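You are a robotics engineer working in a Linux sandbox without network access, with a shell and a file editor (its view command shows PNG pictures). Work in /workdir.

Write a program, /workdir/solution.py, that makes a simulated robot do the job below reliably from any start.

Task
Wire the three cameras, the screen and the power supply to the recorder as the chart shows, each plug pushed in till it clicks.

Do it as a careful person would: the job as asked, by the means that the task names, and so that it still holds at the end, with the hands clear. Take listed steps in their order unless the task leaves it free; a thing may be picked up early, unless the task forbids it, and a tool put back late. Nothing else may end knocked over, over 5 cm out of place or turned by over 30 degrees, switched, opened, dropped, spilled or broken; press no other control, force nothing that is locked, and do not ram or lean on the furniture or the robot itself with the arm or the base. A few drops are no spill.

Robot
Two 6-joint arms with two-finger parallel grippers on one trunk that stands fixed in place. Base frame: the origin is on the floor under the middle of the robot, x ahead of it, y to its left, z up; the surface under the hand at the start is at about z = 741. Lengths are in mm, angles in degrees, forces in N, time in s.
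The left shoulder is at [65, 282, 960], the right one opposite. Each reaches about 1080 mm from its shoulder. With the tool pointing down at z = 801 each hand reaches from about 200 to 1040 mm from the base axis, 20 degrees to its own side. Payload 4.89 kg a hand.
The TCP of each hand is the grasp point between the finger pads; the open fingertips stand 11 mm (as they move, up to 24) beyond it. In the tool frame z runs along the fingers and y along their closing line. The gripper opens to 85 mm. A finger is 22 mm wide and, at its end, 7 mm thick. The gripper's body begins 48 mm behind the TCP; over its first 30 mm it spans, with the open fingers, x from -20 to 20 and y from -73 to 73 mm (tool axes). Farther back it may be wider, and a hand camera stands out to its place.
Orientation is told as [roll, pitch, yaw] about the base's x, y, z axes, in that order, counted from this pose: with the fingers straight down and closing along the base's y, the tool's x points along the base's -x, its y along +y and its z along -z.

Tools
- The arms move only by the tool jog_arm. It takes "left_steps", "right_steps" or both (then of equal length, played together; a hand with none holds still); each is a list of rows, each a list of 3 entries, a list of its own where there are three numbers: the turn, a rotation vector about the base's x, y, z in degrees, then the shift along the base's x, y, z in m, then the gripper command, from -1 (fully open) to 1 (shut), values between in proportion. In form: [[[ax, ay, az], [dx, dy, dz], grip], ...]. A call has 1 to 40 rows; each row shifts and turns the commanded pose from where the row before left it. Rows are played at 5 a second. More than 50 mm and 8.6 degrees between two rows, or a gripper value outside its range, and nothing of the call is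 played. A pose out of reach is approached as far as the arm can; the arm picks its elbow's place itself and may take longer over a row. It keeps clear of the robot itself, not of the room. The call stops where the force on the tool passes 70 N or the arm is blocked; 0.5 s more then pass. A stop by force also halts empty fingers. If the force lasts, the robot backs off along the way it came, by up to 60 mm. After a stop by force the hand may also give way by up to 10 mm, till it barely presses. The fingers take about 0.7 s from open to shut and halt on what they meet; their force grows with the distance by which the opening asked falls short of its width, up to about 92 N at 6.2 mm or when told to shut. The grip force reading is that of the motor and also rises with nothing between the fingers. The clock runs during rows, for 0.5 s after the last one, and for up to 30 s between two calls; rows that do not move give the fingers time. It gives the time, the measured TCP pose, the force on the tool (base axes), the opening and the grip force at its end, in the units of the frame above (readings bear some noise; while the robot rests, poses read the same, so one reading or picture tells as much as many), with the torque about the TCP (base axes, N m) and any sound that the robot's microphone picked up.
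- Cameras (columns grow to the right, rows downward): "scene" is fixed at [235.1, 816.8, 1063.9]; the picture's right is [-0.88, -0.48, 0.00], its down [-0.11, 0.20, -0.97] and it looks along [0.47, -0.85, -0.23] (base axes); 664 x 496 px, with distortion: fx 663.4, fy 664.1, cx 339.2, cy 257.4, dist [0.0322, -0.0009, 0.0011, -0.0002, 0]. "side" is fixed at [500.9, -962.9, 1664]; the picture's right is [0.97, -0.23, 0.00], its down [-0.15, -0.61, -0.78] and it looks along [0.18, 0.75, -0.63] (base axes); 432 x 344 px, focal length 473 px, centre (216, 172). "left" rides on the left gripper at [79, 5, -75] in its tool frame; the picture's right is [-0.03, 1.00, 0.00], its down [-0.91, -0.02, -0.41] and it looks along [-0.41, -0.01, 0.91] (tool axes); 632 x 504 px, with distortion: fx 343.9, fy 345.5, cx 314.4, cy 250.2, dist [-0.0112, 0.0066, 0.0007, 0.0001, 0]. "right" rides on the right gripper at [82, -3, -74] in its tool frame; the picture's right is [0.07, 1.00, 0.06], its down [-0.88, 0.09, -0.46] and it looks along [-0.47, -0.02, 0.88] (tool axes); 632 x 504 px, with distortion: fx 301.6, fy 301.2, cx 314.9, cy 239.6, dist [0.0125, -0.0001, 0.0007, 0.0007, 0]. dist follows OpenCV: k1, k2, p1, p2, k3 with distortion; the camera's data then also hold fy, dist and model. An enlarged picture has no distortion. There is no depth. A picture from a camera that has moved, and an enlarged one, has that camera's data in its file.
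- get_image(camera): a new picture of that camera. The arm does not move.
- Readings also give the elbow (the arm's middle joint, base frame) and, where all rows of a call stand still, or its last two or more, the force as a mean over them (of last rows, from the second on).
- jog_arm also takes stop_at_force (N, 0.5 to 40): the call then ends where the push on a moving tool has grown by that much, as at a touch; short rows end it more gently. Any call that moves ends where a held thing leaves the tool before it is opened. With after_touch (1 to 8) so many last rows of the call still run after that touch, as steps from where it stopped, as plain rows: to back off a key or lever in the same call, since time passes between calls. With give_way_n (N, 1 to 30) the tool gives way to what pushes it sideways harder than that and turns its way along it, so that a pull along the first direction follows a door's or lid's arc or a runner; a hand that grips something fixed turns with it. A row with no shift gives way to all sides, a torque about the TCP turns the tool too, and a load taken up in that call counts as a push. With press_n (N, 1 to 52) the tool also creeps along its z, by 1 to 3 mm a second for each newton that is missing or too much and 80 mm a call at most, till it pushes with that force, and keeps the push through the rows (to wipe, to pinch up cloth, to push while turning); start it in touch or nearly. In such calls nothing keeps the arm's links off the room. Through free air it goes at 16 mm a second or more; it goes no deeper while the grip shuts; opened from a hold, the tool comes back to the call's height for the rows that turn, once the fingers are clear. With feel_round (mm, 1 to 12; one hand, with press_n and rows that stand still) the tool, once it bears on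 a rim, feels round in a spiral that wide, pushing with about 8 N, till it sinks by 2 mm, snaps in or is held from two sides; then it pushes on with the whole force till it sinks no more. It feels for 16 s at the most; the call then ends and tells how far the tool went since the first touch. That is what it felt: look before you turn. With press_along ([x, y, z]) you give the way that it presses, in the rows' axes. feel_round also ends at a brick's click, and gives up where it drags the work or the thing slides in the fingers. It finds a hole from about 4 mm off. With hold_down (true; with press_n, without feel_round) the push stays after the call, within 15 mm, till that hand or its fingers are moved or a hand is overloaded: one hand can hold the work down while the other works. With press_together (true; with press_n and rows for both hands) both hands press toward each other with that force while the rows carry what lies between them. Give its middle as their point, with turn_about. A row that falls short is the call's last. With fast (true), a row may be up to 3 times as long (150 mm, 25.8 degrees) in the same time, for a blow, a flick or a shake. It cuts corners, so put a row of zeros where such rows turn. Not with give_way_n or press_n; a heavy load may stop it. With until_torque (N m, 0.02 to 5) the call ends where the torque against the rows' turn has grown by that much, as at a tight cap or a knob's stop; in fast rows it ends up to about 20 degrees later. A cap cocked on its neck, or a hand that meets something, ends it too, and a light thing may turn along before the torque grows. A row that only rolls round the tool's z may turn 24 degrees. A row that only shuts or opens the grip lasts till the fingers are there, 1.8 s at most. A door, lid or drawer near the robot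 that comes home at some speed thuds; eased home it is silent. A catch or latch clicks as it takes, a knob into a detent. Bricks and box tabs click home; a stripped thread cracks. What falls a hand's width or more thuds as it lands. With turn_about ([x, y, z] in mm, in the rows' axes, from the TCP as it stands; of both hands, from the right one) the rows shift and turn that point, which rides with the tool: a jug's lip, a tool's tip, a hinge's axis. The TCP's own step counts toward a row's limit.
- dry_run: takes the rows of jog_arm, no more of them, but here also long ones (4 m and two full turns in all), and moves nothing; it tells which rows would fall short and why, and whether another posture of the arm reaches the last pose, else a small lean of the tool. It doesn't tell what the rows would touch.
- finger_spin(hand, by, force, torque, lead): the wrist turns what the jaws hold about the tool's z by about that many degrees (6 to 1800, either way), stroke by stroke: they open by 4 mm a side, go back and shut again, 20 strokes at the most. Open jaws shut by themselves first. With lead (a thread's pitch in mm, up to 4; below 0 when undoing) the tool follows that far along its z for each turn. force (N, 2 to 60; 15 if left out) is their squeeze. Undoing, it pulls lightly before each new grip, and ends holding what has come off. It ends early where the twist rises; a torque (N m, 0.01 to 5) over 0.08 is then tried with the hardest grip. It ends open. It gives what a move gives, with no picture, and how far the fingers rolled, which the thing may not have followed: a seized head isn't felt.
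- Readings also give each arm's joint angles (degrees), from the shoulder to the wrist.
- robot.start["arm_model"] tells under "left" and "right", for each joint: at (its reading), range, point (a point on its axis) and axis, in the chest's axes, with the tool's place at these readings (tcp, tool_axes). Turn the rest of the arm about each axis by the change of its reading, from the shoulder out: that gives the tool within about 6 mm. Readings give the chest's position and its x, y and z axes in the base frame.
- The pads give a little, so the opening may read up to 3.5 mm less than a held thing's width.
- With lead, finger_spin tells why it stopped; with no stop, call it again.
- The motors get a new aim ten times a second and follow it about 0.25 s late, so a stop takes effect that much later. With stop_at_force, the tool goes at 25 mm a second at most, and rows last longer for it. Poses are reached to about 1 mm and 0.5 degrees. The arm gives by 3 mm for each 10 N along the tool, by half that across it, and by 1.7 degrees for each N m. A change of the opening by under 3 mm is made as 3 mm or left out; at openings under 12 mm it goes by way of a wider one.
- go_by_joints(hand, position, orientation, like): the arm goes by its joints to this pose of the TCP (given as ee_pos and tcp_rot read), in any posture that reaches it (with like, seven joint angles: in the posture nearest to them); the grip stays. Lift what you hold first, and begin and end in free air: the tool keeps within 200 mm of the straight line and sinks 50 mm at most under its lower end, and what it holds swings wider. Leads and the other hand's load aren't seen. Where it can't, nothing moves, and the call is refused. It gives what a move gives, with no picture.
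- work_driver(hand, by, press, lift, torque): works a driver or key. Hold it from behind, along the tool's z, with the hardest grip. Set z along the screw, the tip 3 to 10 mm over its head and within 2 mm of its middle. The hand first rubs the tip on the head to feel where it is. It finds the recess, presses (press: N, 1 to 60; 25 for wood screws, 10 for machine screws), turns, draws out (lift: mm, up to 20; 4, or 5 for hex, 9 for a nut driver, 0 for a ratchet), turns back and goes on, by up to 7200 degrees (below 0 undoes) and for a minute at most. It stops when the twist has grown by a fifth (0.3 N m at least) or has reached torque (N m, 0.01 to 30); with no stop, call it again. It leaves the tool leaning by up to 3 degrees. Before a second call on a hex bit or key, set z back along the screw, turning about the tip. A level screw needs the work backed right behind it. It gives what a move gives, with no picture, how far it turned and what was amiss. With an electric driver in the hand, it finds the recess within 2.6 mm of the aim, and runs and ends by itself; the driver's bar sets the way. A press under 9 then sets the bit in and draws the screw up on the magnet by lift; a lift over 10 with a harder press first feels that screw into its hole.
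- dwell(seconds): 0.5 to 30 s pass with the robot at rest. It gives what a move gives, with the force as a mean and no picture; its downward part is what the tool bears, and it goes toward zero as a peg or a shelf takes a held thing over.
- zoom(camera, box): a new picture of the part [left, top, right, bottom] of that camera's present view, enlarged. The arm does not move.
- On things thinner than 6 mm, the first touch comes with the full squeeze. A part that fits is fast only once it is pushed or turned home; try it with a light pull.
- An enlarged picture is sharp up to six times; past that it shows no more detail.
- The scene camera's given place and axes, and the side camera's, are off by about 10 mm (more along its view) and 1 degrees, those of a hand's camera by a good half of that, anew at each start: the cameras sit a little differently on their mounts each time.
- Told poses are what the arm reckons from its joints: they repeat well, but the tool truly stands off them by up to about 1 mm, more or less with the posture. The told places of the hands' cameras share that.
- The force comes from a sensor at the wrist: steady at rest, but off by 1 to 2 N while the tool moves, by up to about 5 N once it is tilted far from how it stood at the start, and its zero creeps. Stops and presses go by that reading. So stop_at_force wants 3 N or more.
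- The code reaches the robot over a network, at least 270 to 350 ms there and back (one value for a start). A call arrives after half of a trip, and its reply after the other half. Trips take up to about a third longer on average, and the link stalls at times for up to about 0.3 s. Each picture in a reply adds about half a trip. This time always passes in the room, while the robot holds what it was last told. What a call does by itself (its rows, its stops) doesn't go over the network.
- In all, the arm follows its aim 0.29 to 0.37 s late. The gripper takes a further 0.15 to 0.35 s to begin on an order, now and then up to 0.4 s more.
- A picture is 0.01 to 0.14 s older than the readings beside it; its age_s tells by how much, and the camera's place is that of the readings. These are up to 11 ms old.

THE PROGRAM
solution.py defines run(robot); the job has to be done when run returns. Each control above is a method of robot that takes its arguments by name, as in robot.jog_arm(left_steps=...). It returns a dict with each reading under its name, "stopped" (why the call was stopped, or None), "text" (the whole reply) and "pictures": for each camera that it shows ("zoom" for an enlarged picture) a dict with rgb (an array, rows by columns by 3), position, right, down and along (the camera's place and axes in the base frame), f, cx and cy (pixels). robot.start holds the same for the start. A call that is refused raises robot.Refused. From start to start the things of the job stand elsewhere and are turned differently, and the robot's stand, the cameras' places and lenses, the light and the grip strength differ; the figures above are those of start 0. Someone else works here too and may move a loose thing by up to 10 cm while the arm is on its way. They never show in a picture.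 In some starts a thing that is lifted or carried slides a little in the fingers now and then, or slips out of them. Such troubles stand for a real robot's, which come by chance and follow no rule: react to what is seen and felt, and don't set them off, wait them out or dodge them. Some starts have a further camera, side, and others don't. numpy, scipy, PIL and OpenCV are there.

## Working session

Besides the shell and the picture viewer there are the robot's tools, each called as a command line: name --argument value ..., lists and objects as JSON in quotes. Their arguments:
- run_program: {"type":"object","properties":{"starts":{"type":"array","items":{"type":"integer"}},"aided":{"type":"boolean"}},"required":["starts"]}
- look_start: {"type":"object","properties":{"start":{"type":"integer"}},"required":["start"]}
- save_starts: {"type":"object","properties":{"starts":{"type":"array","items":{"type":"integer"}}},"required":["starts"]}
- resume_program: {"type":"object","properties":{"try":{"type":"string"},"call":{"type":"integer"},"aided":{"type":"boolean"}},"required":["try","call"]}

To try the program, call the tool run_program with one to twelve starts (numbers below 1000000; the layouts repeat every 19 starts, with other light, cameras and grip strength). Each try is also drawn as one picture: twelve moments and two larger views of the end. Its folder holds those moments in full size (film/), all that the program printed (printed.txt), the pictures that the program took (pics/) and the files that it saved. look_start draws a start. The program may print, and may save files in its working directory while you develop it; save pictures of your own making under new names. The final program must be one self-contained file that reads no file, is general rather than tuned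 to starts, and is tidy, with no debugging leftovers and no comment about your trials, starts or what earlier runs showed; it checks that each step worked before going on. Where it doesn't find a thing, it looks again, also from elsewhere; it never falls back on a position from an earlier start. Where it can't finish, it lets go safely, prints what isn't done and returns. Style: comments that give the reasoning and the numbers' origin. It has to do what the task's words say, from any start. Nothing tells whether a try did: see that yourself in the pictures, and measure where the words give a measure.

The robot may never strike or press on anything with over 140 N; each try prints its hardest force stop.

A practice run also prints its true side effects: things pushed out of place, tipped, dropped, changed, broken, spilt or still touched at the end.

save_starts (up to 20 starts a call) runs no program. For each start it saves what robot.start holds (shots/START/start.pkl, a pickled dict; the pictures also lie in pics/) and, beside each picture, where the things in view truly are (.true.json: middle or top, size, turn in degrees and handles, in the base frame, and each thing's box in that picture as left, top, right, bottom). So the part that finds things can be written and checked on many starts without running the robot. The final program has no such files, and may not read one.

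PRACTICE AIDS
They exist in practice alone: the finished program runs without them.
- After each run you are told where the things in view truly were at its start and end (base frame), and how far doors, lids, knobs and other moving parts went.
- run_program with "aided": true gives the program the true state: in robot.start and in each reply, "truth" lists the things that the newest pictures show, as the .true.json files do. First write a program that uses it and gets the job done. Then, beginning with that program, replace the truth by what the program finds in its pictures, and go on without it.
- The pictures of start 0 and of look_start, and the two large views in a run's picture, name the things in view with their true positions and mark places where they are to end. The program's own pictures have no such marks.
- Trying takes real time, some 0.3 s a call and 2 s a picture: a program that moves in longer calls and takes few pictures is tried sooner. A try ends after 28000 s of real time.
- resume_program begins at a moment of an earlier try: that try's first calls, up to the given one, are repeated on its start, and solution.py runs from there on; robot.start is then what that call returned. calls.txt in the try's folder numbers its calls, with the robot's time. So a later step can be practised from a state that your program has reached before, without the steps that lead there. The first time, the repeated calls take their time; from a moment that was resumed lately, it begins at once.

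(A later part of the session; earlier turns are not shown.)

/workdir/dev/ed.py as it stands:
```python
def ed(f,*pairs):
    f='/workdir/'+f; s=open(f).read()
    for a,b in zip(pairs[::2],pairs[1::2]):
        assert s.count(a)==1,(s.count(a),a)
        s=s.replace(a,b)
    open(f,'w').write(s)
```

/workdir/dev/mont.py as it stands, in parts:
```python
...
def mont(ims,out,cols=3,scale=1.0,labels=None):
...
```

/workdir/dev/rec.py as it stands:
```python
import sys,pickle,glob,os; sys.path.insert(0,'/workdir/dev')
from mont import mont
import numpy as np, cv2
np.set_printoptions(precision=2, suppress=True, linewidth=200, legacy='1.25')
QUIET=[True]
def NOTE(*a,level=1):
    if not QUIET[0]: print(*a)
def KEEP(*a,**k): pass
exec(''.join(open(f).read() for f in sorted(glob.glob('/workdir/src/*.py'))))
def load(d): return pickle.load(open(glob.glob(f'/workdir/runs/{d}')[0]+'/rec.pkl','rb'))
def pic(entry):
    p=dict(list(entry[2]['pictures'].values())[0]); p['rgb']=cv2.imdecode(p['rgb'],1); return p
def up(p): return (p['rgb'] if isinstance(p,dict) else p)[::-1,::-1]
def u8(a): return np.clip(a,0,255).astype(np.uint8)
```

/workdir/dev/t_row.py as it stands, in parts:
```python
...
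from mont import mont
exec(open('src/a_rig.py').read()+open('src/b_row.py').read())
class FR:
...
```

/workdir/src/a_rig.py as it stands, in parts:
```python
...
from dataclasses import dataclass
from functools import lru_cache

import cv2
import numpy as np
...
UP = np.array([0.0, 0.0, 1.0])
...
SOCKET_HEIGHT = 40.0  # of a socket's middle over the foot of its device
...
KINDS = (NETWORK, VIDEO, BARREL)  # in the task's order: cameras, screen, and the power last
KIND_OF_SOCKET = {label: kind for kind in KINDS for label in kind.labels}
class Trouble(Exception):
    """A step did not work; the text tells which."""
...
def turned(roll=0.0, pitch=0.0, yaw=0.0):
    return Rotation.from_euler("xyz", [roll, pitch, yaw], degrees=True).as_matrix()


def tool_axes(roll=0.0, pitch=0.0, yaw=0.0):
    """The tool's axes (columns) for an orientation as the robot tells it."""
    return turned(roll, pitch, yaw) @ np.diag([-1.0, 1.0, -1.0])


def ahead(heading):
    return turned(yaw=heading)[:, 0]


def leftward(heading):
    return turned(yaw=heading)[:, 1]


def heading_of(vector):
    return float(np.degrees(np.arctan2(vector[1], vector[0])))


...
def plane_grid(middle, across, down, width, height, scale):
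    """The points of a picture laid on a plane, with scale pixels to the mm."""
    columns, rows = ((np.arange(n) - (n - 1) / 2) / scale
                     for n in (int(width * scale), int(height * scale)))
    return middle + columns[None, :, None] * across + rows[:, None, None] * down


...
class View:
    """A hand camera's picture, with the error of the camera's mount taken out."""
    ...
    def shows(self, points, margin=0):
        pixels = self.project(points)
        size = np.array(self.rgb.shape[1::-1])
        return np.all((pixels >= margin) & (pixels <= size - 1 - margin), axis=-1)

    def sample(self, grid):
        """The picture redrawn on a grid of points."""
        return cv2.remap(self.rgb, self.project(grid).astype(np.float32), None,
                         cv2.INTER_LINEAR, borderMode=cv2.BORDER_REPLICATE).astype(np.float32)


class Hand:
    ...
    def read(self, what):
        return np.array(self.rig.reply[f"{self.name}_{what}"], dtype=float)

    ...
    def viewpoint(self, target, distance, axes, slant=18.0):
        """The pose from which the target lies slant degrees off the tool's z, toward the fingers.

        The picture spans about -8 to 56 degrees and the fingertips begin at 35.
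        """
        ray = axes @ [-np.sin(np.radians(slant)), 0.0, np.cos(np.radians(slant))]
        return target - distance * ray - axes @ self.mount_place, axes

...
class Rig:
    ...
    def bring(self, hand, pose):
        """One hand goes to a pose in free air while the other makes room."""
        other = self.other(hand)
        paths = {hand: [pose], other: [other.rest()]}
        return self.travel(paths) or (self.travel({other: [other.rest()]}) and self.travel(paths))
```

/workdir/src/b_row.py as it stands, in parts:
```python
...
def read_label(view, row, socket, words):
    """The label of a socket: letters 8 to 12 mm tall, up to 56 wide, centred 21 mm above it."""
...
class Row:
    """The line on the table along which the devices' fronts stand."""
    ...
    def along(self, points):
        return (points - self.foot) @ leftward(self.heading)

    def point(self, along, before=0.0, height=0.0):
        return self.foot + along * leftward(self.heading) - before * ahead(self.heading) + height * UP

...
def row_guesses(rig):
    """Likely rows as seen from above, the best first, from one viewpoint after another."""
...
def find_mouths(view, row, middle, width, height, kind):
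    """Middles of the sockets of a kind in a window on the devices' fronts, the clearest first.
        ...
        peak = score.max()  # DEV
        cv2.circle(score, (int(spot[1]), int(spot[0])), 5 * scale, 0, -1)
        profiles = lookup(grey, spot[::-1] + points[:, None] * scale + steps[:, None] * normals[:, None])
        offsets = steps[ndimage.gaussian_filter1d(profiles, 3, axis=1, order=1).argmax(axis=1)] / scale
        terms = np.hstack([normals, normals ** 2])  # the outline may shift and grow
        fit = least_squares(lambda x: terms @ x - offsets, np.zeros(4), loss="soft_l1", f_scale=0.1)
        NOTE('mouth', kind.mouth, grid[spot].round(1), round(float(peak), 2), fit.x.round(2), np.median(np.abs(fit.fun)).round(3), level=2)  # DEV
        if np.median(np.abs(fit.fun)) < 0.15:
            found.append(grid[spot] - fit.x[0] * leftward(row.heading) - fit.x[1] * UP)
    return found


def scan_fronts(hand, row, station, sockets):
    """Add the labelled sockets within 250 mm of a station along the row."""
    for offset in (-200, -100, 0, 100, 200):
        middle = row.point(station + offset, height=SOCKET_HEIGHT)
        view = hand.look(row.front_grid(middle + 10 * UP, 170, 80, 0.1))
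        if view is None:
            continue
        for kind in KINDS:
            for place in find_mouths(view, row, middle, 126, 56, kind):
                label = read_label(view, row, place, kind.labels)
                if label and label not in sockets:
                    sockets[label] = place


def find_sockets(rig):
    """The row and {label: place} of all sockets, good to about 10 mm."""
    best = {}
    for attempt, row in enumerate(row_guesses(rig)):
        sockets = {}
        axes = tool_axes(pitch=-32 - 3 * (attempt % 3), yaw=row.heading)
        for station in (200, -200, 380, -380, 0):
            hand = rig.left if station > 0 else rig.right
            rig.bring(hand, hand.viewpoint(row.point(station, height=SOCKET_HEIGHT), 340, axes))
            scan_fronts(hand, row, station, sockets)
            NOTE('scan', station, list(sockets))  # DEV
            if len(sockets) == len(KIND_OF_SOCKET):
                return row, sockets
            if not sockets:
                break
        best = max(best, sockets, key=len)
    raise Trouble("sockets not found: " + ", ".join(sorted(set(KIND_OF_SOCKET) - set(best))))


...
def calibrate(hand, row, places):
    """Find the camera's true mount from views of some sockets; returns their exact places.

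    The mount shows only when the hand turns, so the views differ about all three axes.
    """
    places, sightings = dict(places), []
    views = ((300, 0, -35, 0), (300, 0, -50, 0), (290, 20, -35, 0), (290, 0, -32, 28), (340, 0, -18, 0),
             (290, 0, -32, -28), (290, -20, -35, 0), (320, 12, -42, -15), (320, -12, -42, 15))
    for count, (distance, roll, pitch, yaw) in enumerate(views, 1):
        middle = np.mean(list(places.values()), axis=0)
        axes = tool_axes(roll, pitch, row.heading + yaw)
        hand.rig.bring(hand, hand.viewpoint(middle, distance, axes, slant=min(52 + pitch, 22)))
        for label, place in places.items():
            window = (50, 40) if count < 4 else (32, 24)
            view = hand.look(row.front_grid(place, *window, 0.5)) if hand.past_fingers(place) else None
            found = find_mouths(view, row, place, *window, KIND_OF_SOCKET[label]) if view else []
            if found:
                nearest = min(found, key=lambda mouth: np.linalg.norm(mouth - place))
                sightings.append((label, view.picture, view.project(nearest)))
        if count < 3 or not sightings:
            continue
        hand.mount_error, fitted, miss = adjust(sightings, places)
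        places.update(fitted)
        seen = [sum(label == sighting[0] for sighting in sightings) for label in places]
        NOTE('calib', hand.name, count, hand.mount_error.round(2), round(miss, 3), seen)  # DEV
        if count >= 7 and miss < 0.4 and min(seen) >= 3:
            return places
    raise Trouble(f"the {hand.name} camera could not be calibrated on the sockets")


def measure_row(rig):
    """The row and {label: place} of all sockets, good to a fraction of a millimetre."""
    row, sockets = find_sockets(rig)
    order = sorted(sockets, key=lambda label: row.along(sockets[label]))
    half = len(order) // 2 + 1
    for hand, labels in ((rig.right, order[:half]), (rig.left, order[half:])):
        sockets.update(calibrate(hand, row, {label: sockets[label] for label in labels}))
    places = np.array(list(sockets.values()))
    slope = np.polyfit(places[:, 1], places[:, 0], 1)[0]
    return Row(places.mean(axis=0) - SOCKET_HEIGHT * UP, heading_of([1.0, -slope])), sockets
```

```bash
cd /workdir && grep -v jog runs/007_start2/notes.txt | cut -c1-220
```

```text
[3] lines [(384.0, ([873.,  12., 741.]), -2.7), (154.0, ([1067.,   -2.,  741.]), -2.0), (138.0, ([940.,  15., 741.]), -3.1), (370.0, ([876., -15., 741.]), -1.9), (200.0, ([1076.,  -20.,  741.]), -0.8), (158.0, ([947.,  6
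[9] scan 200 ['12 V', 'SCREEN', 'POWER']
[15] scan -200 ['12 V', 'SCREEN', 'POWER', 'STOCK', 'TILL', '3', '4', '1', '2', 'VIDEO']
[21] scan 380 ['12 V', 'SCREEN', 'POWER', 'STOCK', 'TILL', '3', '4', '1', '2', 'VIDEO']
[27] scan -380 ['12 V', 'SCREEN', 'POWER', 'STOCK', 'TILL', '3', '4', '1', '2', 'VIDEO', 'DOOR']
[48] calib right 3 [ 1.84  0.16 -2.03 -0.29  0.69 -0.18] 0.028 [3, 3, 3, 3, 3, 3]
[55] calib right 4 [ 5.91 -0.25 -1.12 -0.32  0.6  -0.19] 0.102 [4, 4, 4, 4, 4, 4]
[62] calib right 5 [ 5.68  0.06 -1.1  -0.29  0.63 -0.08] 0.166 [5, 5, 5, 5, 5, 5]
[69] calib right 6 [ 5.2   0.23 -1.09 -0.29  0.7  -0.04] 0.148 [6, 6, 6, 6, 6, 6]
[76] calib right 7 [ 5.16  0.56 -1.01 -0.27  0.7  -0.04] 0.187 [7, 7, 7, 7, 7, 7]
[94] calib left 3 [ -3.69   1.53 -12.01  -0.16   0.24  -0.64] 0.01 [0, 0, 3, 2, 3]
[100] calib left 4 [ -6.1    1.76 -13.23  -0.32   0.    -0.72] 0.089 [0, 0, 4, 3, 4]
[106] calib left 5 [ -7.17   1.72 -12.69  -0.3    0.17  -0.73] 0.115 [0, 0, 5, 4, 5]
[112] calib left 6 [ -6.03   2.47 -13.25  -0.16   0.04  -0.83] 0.108 [0, 0, 6, 5, 6]
[118] calib left 7 [ -6.48   2.34 -13.23  -0.13   0.1   -0.81] 0.123 [0, 0, 7, 6, 7]
[124] calib left 8 [ -6.84   2.3  -13.51  -0.11   0.14  -0.77] 0.16 [0, 0, 8, 7, 8]
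[130] calib left 9 [ -6.83   2.45 -13.82  -0.1    0.17  -0.77] 0.181 [0, 0, 9, 8, 9]
```

```bash
cd /workdir && cat > /tmp/t.py <<'E'
exec(open('dev/rec.py').read())
S,L,K=load('007_start9')
print([ (t['name'],t.get('middle') or t.get('top')) for t in L[5][2]['truth']][:30] if isinstance(L[5][2]['truth'],list) else L[5][2]['truth'].keys())
ims=[up(pic(L[i])) for i in (46,47,48,49,50,51,53,54)]
print(open('dev/mont.py').read())
mont(ims,'v/a.png',4,0.5)
E
python /tmp/t.py; sed -n 85,124p runs/007_start9/notes2.txt | grep -v jog | cut -c1-150
```

```text
[('red lead', None), ('red plug', None), ('red plug', None), ('black lead', None), ('black plug', None), ('black plug', None), ('yellow lead', None), ('yellow plug', None), ('yellow plug', None), ('blue lead', None), ('blue plug', None), ('blue plug', None), ('green lead', None), ('green plug', None), ('green plug', None)]
import sys,pickle,numpy as np,cv2
def mont(ims,out,cols=3,scale=1.0,labels=None):
    H=max(i.shape[0] for i in ims); W=max(i.shape[1] for i in ims)
    rows=(len(ims)+cols-1)//cols
    M=np.zeros((H*rows,W*cols,3),np.uint8)
    for k,im in enumerate(ims):
        if im.ndim==2: im=np.dstack([im]*3)
        im=np.ascontiguousarray(im).copy()
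        if labels: cv2.putText(im,str(labels[k]),(4,18),0,0.6,(255,255,0),2)
        M[H*(k//cols):H*(k//cols)+im.shape[0],W*(k%cols):W*(k%cols)+im.shape[1]]=im
    if scale!=1: M=cv2.resize(M,None,fx=scale,fy=scale,interpolation=cv2.INTER_AREA)
    cv2.imwrite(out,M[...,::-1])
if __name__=='__main__':
    L=pickle.load(open(sys.argv[1]+'/log.pkl','rb'))
    idx=eval(sys.argv[2]); cols=int(sys.argv[3]) if len(sys.argv)>3 else 3; sc=float(sys.argv[4]) if len(sys.argv)>4 else 1
    mont([L[i]['pic']['rgb'][::-1,::-1] if L[i]['cam'] in('left','right') else L[i]['pic']['rgb'] for i in idx],'/workdir/v/m.png',cols,sc,[f"{i} {L[i]['tag']}" for i in idx])

[35] mouth (15.1, 5.7) [893.8  71.6 782.1] 1.0 [ 0.03 -0.02  0.13 -0.09] 0.026
[35] mouth (15.1, 5.7) [893.3  63.2 803.8] 0.55 [-0.17 -0.15  0.31 -0.02] 0.137
[35] word [(0.009, 'VIDEO'), (0.106, 'SCREEN')]
[35] mouth (6.4, 6.4) [896.6 120.5 782.1] 1.0 [ 0.01 -0.03  0.05 -0.07] 0.018
[35] mouth (6.4, 6.4) [893.4  64.8 803.9] 0.84 [-0.21 -0.02  0.14 -0.28] 0.124
[35] mouth (6.4, 6.4) [893.   57.7 803.9] 0.46 [-0.01 -0.01 -0.72 -0.22] 0.014
[35] word [(0.009, '12 V'), (0.168, 'POWER')]
[36] mouth (15.1, 5.7) [902.6 226.7 803.8] 0.59 [ 0.01 -0.1   0.36  0.15] 0.019
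[36] mouth (6.4, 6.4) [902.8 231.2 803.6] 0.78 [-0.06 -0.35  0.51 -0.1 ] 0.113
[36] mouth (6.4, 6.4) [902.3 222.3 803.6] 0.69 [-0.02 -0.35  0.59 -0.13] 0.087
[37] mouth (15.1, 5.7) [903.2 237.8 782.2] 1.0 [ 0.07  0.05  0.15 -0.08] 0.029
[37] word [(0.013, 'SCREEN'), (0.11, 'VIDEO')]
[37] mouth (6.4, 6.4) [902.8 231.2 803.7] 0.76 [-0.06 -0.23  0.51 -0.11] 0.11
[38] mouth (13.0, 9.1) [910.5 366.2 803.9] 0.63 [ 0.07  0.16 -0.52  0.36] 0.013
[38] mouth (6.4, 6.4) [911.3 380.6 782.1] 1.0 [ 0.03  0.05  0.08 -0.02] 0.018
[38] word [(0.009, 'POWER'), (0.182, '12 V')]
[39] scan 200 ['VIDEO', '12 V', 'SCREEN', 'POWER']
[41] mouth (13.0, 9.1) [ 869.2 -362.5  769.9] 0.96 [-0.01  0.02  0.61  0.42] 0.026
[41] mouth (13.0, 9.1) [ 874.5 -268.8  769.3] 0.84 [ 0.03 -0.01  0.64  0.45] 0.013
[41] word [(0.02, 'STOCK'), (0.09, 'DOOR')]
[41] word [(0.005, 'TILL'), (0.112, 'STOCK')]
[42] mouth (13.0, 9.1) [ 874.5 -268.8  769.3] 0.81 [0.02 0.07 0.64 0.44] 0.007
[42] mouth (13.0, 9.1) [ 879.8 -174.7  768.6] 0.75 [ 0.02 -0.06  0.66  0.45] 0.02
[42] word [(0.006, 'TILL'), (0.11, 'STOCK')]
[42] word [(0.008, 'DOOR'), (0.08, 'STOCK')]
[43] mouth (13.0, 9.1) [885.  -83.6 767.9] 0.67 [-0.   -0.03  0.68  0.46] 0.013
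[43] word [(0.01, '4'), (0.138, '3')]
[44] mouth (13.0, 9.1) [887.2 -44.5 767.7] 0.74 [ 0.01 -0.03  0.68  0.46] 0.01
[44] mouth (13.0, 9.1) [889.4  -5.3 767.4] 0.7 [ 0.04 -0.01  0.67  0.45] 0.013
[44] mouth (13.0, 9.1) [891.7  33.7 767.2] 0.54 [-0.   -0.02  0.69  0.47] 0.004
[44] word [(0.016, '3'), (0.13, '1')]
[44] word [(0.019, '2'), (0.114, '1')]
[44] word [(0.007, '1'), (0.113, 'TILL')]
[45] mouth (13.0, 9.1) [891.7  33.7 767.2] 0.71 [0.01 0.03 0.68 0.47] 0.01
[45] word [(0.006, '1'), (0.117, 'TILL')]
[45] mouth (6.4, 6.4) [894.2  79.5 790.9] 0.95 [ 0.03 -0.02 -0.54  0.13] 0.017
[45] mouth (6.4, 6.4) [894.7  87.4 790.8] 0.8 [-0.09 -0.06  0.43  0.09] 0.143
[45] scan -200 ['VIDEO', '12 V', 'SCREEN', 'POWER', 'STOCK', 'TILL', 'DOOR', '4', '3', '2', '1']
```

```bash
cd /workdir && cat > /tmp/e.py <<'E'
import sys; sys.path.insert(0,'dev')
from ed import ed
ed('src/b_row.py',
'''            found.append(grid[spot] - fit.x[0] * leftward(row.heading) - fit.x[1] * UP)
''','''            place = grid[spot] - fit.x[0] * leftward(row.heading) - fit.x[1] * UP
            # A mouth that looks too wide is that much nearer than the window.
            found.append(view.eye + (place - view.eye) / (1 + 2 * fit.x[2] / kind.mouth[0]))
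''',
'''        for kind in KINDS:
            for place in find_mouths(view, row, middle, 126, 56, kind):
                label = read_label(view, row, place, kind.labels)
                if label and label not in sockets:
                    sockets[label] = place
''','''        # Before calibration the fronts' distance may be off by a tenth.
        for reach, kind in product((1.0, 0.92, 1.08), KINDS):
            for place in find_mouths(view, row, view.eye + reach * (middle - view.eye), 126, 56, kind):
                if all(np.linalg.norm(place - known) > 15 for known in sockets.values()):
                    label = read_label(view, row, place, kind.labels)
                    if label:
                        sockets.setdefault(label, place)
''',
'''    """The row and {label: place} of all sockets, good to about 10 mm."""
    best = {}
    for attempt, row in enumerate(row_guesses(rig)):
        sockets = {}
        axes = tool_axes(pitch=-32 - 3 * (attempt % 3), yaw=row.heading)
        for station in (200, -200, 380, -380, 0):
            hand = rig.left if station > 0 else rig.right
            rig.bring(hand, hand.viewpoint(row.point(station, height=SOCKET_HEIGHT), 340, axes))
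            scan_fronts(hand, row, station, sockets)
            NOTE('scan', station, list(sockets))  # DEV
            if len(sockets) == len(KIND_OF_SOCKET):
                return row, sockets
            if not sockets:
                break
        best = max(best, sockets, key=len)
    raise Trouble("sockets not found: " + ", ".join(sorted(set(KIND_OF_SOCKET) - set(best))))
''','''    """Yields a row and, for each hand, {label: place} as its uncalibrated camera has them."""
    for attempt, row in enumerate(row_guesses(rig)):
        seen = {hand: {} for hand in rig.hands}
        axes = tool_axes(pitch=-32 - 3 * (attempt % 3), yaw=row.heading)
        for station in (200, -200, 380, -380, 20, -20):
            hand = rig.left if station > 0 else rig.right
            rig.bring(hand, hand.viewpoint(row.point(station, height=SOCKET_HEIGHT), 340, axes))
            scan_fronts(hand, row, station, seen[hand])
            NOTE('scan', station, list(seen[hand]))  # DEV
            labels = {*seen[rig.left], *seen[rig.right]}
            complete = labels == set(KIND_OF_SOCKET) and min(map(len, seen.values())) >= 3
            if complete:
                yield row, seen
            if complete or not labels:
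                break
''',
'''    """Find the camera's true mount from views of some sockets; returns their exact places.
''','''    """Find the camera's true mount from views of some sockets. Their exact places, or none.
''',
'''    places, sightings = dict(places), []
''','''    places, sightings = dict(places), []
    hand.mount_error = np.zeros(6)
''',
'''    raise Trouble(f"the {hand.name} camera could not be calibrated on the sockets")
''','''    return {}
''',
'''    row, sockets = find_sockets(rig)
    order = sorted(sockets, key=lambda label: row.along(sockets[label]))
    half = len(order) // 2 + 1
    for hand, labels in ((rig.right, order[:half]), (rig.left, order[half:])):
        sockets.update(calibrate(hand, row, {label: sockets[label] for label in labels}))
    places = np.array(list(sockets.values()))
    slope = np.polyfit(places[:, 1], places[:, 0], 1)[0]
    return Row(places.mean(axis=0) - SOCKET_HEIGHT * UP, heading_of([1.0, -slope])), sockets
''','''    for row, seen in find_sockets(rig):
        sockets = {}
        for hand in (rig.right, rig.left):
            own = calibrate(hand, row, seen[hand])
            NOTE('both', {k: (own[k] - sockets[k]).round(1) for k in own if k in sockets})  # DEV
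            sockets.update(own)
        if len(sockets) == len(KIND_OF_SOCKET) and all(hand.mount_error.any() for hand in rig.hands):
            places = np.array(list(sockets.values()))
            slope = np.polyfit(places[:, 1], places[:, 0], 1)[0]
            return Row(places.mean(axis=0) - SOCKET_HEIGHT * UP, heading_of([1.0, -slope])), sockets
        for hand in rig.hands:
            hand.mount_error = np.zeros(6)
    raise Trouble("the devices' sockets were not all found")
''',
'''    hand.mount_error = np.zeros(6)
    views''','''    views''',
'''    return {}
''','''    hand.mount_error = np.zeros(6)
    return {}
''')
ed('src/a_rig.py','from functools import lru_cache\n','from functools import lru_cache\nfrom itertools import product\n')
E
python /tmp/e.py; cat > /tmp/t.py <<'E'
exec(open('dev/rec.py').read())
ims=[]
for s in (3,4,6,11,12,14,15,16):
    S,L,K=load(f'007_start{s}')
    for n,tag,d in K:
        if tag=='chartzoom': ims.append(up(pic(L[n-1])))
mont(ims[:6],'v/a.png',3,0.8)
print(L[-1][2]['truth'][:2])
E
python /tmp/t.py
```

```text
[{'name': 'red lead', 'centre': [589.0, 229.0, 744.0], 'corners': [[553.0, 163.0, 747.0], [731.0, 256.0, 746.0], [612.0, 310.0, 746.0], [506.0, 240.0, 742.0]], 'top_z': 747.0}, {'name': 'red plug', 'centre': [634.0, 307.0, 746.0], 'size': [13.0, 13.0, 50.0], 'yaw': -97.0, 'tilt': 90, 'foot_top_z': [740.0, 753.0]}]
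```

View /workdir/v/a.png

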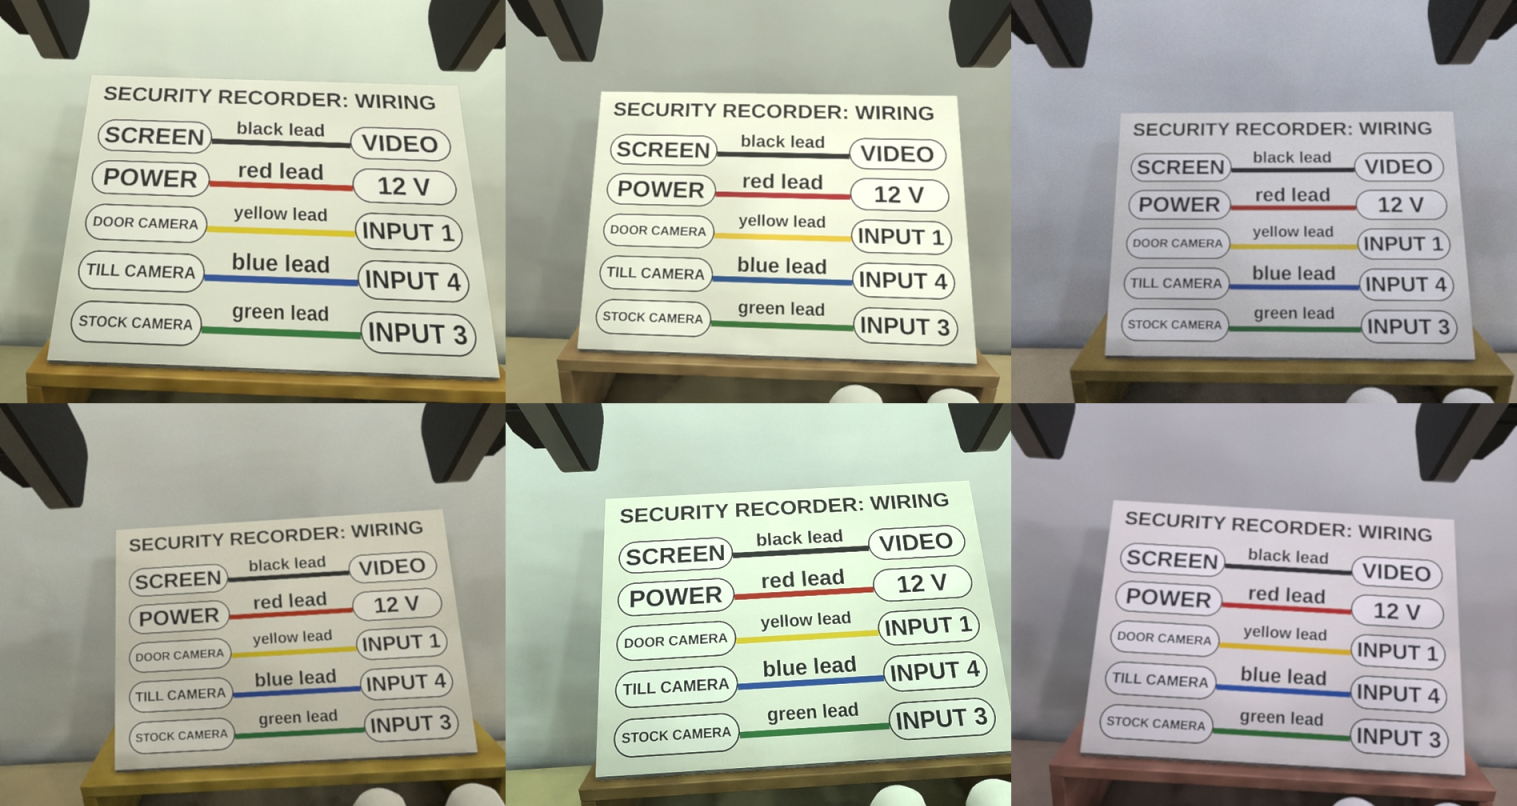

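```bash
cd /workdir && cat > /tmp/t.py <<'E'
exec(open('dev/rec.py').read())
ims=[]
for s in (3,4,6,11,12,14,15,16):
    S,L,K=load(f'007_start{s}')
    r=[d for n,t,d in K if t=='row'][0]; row=Row(r['foot'],r['heading'])
    grid=plane_grid(row.point(0,190,7),-leftward(row.heading),-ahead(row.heading),1200,480,0.8)
    acc=np.zeros(grid.shape); w=np.zeros(grid.shape[:2])
    for n,tag,d in K:
        if tag=='tile':
            v=View(pic(L[n-1]),r[d['hand']]); m=v.shows(grid)&(w==0)
            acc[m]=v.sample(grid)[m]; w[m]=1
    ims.append(u8(acc))
mont(ims,'v/a.png',2,1,(3,4,6,11,12,14,15,16))
E
python /tmp/t.py
```

```text
(no output)
```

View /workdir/v/a.png

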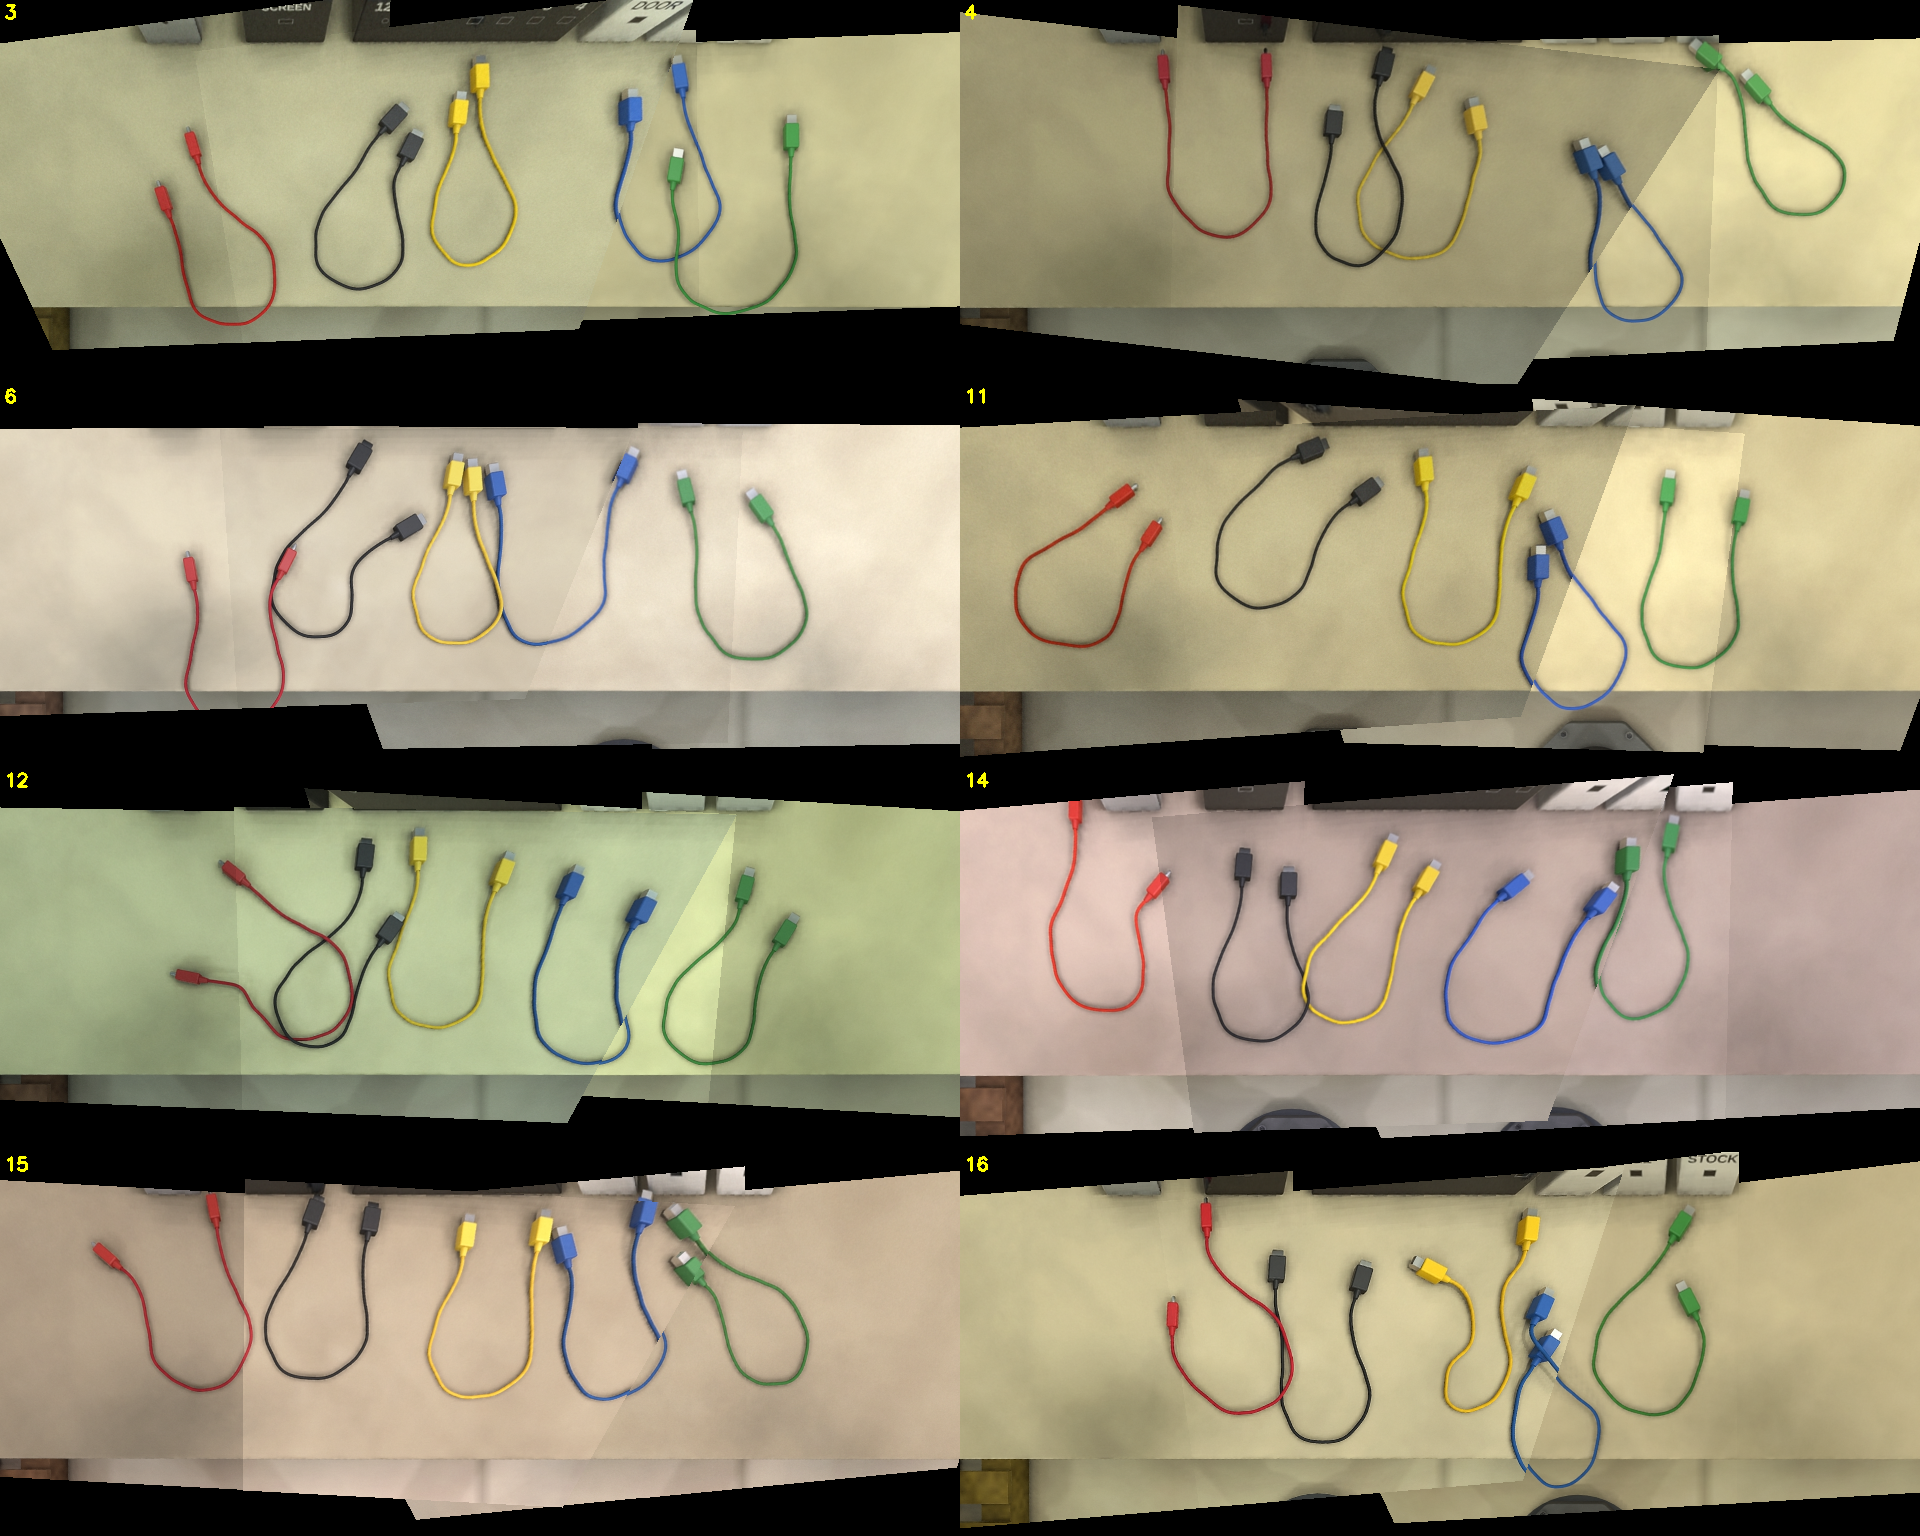

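```bash
cd /workdir && cat > /tmp/t.py <<'E'
exec(open('dev/rec.py').read())
out={}
for s in (3,4,6,11,12,14,15,16):
    S,L,K=load(f'007_start{s}')
    r=[d for n,t,d in K if t=='row'][0]; row=Row(r['foot'],r['heading'])
    done=set()
    for n,tag,d in K:
        if tag=='tile':
            v=View(pic(L[n-1]),r[d['hand']])
            for t in L[n-1][2]['truth']:
                if t['name'].endswith('plug') and (t['name'],) not in done:
                    c=np.array(t['centre'])
                    if not v.shows(c,30): continue
                    done.add((t['name'],))
                    col=np.median(v.sample(plane_grid(c+7*UP,ahead(0),leftward(0),6,6,1)).reshape(-1,3),0)
                    tab=np.median(v.sample(plane_grid(c,ahead(0),leftward(0),90,90,1)).reshape(-1,3),0)
                    hs=lambda c: cv2.cvtColor(np.float32(c)[None,None],cv2.COLOR_RGB2HSV)[0,0]
                    out.setdefault(t['name'],[]).append(f'{s:2d} {col.astype(int)} {tab.astype(int)} abs {hs(col/255)} rel {hs(col/tab)}')
for k,v in out.items(): print(k); print('\n'.join(v))
E
python /tmp/t.py
```

```text
black plug
 3 [75 77 76] [176 175 140] abs [150.     0.03   0.3 ] rel [232.87   0.22   0.54]
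 4 [60 62 58] [157 150 114] abs [94.29  0.06  0.24] rel [225.72   0.26   0.51]
 6 [69 69 73] [188 177 157] abs [240.     0.05   0.29] rel [226.03   0.21   0.46]
11 [57 56 53] [154 144 110] abs [45.    0.07  0.22] rel [229.92   0.23   0.48]
12 [54 61 61] [172 184 141] abs [180.     0.11   0.24] rel [231.12   0.27   0.43]
14 [67 65 72] [176 155 146] abs [257.14   0.1    0.28] rel [219.37   0.23   0.49]
15 [71 68 68] [165 146 125] abs [10.    0.04  0.28] rel [219.48   0.21   0.54]
16 [72 73 69] [201 191 150] abs [75.    0.05  0.29] rel [225.86   0.22   0.46]
yellow plug
 3 [250 221  53] [178 175 128] abs [51.17  0.79  0.98] rel [51.42  0.71  1.4 ]
 4 [205 177  66] [145 136  99] abs [47.91  0.68  0.8 ] rel [50.98  0.53  1.41]
 6 [243 225 109] [187 176 150] abs [51.75  0.55  0.95] rel [57.53  0.44  1.3 ]
11 [221 201  50] [178 165 122] abs [52.98  0.77  0.87] rel [58.31  0.67  1.24]
12 [201 194  71] [166 176 129] abs [56.77  0.65  0.79] rel [50.14  0.55  1.21]
14 [248 213  72] [173 151 139] abs [48.07  0.71  0.97] rel [58.5   0.64  1.43]
15 [255 237 103] [192 169 138] abs [52.89  0.6   1.  ] rel [66.79  0.47  1.4 ]
16 [255 212  44] [202 192 149] abs [47.89  0.83  1.  ] rel [50.31  0.76  1.26]
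blue plug
 3 [ 68 116 201] [187 186 150] abs [218.12   0.66   0.79] rel [223.86   0.73   1.34]
 4 [ 64  96 138] [147 140 114] abs [214.05   0.54   0.54] rel [220.62   0.64   1.21]
 6 [ 75 114 193] [191 180 161] abs [220.34   0.61   0.76] rel [222.17   0.67   1.2 ]
11 [ 73 104 167] [166 156 128] abs [220.21   0.56   0.65] rel [224.26   0.66   1.3 ]
12 [ 58  98 158] [179 191 151] abs [216.     0.63   0.62] rel [224.3    0.69   1.05]
14 [ 73 109 203] [183 161 156] abs [223.38   0.64   0.8 ] rel [221.51   0.69   1.3 ]
15 [ 88 122 200] [190 169 144] abs [221.79   0.56   0.78] rel [223.23   0.67   1.39]
16 [ 75 116 181] [181 172 140] abs [216.79   0.59   0.71] rel [222.24   0.68   1.29]
red plug
 3 [178  55  51] [164 162 126] abs [1.89 0.71 0.7 ] rel [354.75   0.69   1.09]
 4 [145  50  55] [139 129  97] abs [356.84   0.66   0.57] rel [343.58   0.63   1.04]
 6 [206  97 101] [216 204 183] abs [357.8    0.53   0.81] rel [350.41   0.5    0.95]
11 [187  53  36] [186 173 133] abs [6.75 0.81 0.73] rel [2.91 0.73 1.01]
12 [123  47  45] [144 155 117] abs [1.53 0.64 0.48] rel [351.19   0.65   0.86]
14 [237  76  72] [221 193 182] abs [1.45 0.7  0.93] rel [359.84   0.63   1.07]
15 [181  58  53] [172 152 130] abs [2.34 0.71 0.71] rel [357.66   0.64   1.05]
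16 [199  58  59] [202 191 149] abs [359.57   0.71   0.78] rel [351.87   0.69   0.99]
green plug
 3 [ 91 163  94] [184 180 138] abs [122.5    0.44   0.64] rel [147.24   0.45   0.91]
 4 [ 99 172  92] [209 199 150] abs [114.75   0.47   0.67] rel [141.45   0.45   0.86]
 6 [101 165 112] [223 210 189] abs [129.92   0.38   0.65] rel [144.95   0.42   0.79]
11 [ 93 178  97] [243 227 175] abs [122.82   0.48   0.7 ] rel [145.64   0.51   0.78]
12 [ 66 127  71] [175 183 134] abs [124.92   0.48   0.5 ] rel [148.92   0.46   0.69]
14 [ 86 156 101] [177 157 152] abs [132.86   0.45   0.61] rel [141.1    0.51   0.99]
15 [102 161 104] [183 164 138] abs [122.03   0.37   0.63] rel [147.75   0.43   0.98]
16 [ 66 137  60] [166 156 120] abs [115.32   0.56   0.54] rel [132.78   0.55   0.88]
```

```bash
cd /workdir && cat > /tmp/t.py <<'E'
exec(open('dev/rec.py').read())
import json
ims=[]
for s in (3,6,11,12,14,16):
    S,L,K=load(f'007_start{s}')
    r=[d for n,t,d in K if t=='row'][0]; row=Row(r['foot'],r['heading'])
    for n,tag,d in K:
        if tag=='chartzoom':
            v=View(pic(L[n-1]),r['right'])
            down=turned(pitch=15,yaw=row.heading)@-UP
            ims.append(u8(v.sample(plane_grid(row.point(-60,-290,260),-leftward(row.heading),down,520,340,1.2))))
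mont(ims,'v/a.png',3,1)
for j in S['arm_model']['left']['joints'] if 'joints' in S['arm_model']['left'] else [S['arm_model']['left']]: print(j)
from collections import Counter
c=Counter()
for s in range(39):
    seen={}
    for f in glob.glob(f'shots/{s}/pics/*.true.json'):
        T=json.load(open(f))
        for t in (T if isinstance(T,list) else T['things']):
            if t['name'].endswith('plug'): seen[tuple(t['centre'])]=t
    for t in seen.values(): c[(tuple(t['size']),round(t['foot_top_z'][1]-t['foot_top_z'][0]),t['tilt'])]+=1
print(sorted(c.items()))
E
python /tmp/t.py
```

```text
{'at': [6.55, 17.67, 0.0, 88.42, 106.09, 89.99, 6.53], 'range': [[-170.0, 170.0], [-95.0, 112.0], [0.0, 0.0], [2.0, 164.0], [-66.0, 273.0], [-170.0, 170.0], [-175.0, 175.0]], 'point': [[60.0, 420.0, 0.0], [44.3, 282.9, 0.0], [44.3, 282.9, 0.0], [187.3, 398.3, 405.0], [561.5, 355.3, 296.3], [547.0, 229.2, 296.3], [646.4, 217.8, 196.4]], 'axis': [[0.0, 0.0, -1.0], [0.1141, 0.9935, 0.0], [0.0, 0.0, 0.0], [0.1141, 0.9935, 0.0], [-0.1141, -0.9935, 0.0], [0.9935, -0.1141, 0.0001], [-0.0001, 0.0001, 1.0]], 'slides': [False, False, False, False, False, False, False], 'tcp': [646.4, 217.7, 54.3], 'tool_axes': [[-1.0, 0.0003, -0.0001], [0.0003, 1.0, -0.0001], [0.0001, -0.0001, -1.0]]}
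[(((13.0, 13.0, 50.0), 13, 89), 2), (((13.0, 13.0, 50.0), 13, 90), 68), (((13.0, 13.0, 50.0), 14, 89), 2), (((13.0, 13.0, 50.0), 14, 90), 2), (((13.0, 13.0, 50.0), 16, 86), 2), (((13.0, 13.0, 50.0), 17, 85), 2), (((17.0, 15.0, 53.0), 15, 90), 223), (((17.0, 15.0, 53.0), 16, 89), 3), (((17.0, 15.0, 53.0), 16, 90), 4), (((17.0, 15.0, 53.0), 17, 87), 1), (((17.0, 15.0, 53.0), 17, 88), 1), (((17.0, 15.0, 53.0), 21, 84), 2), (((21.0, 13.0, 49.0), 13, 90), 78)]
```

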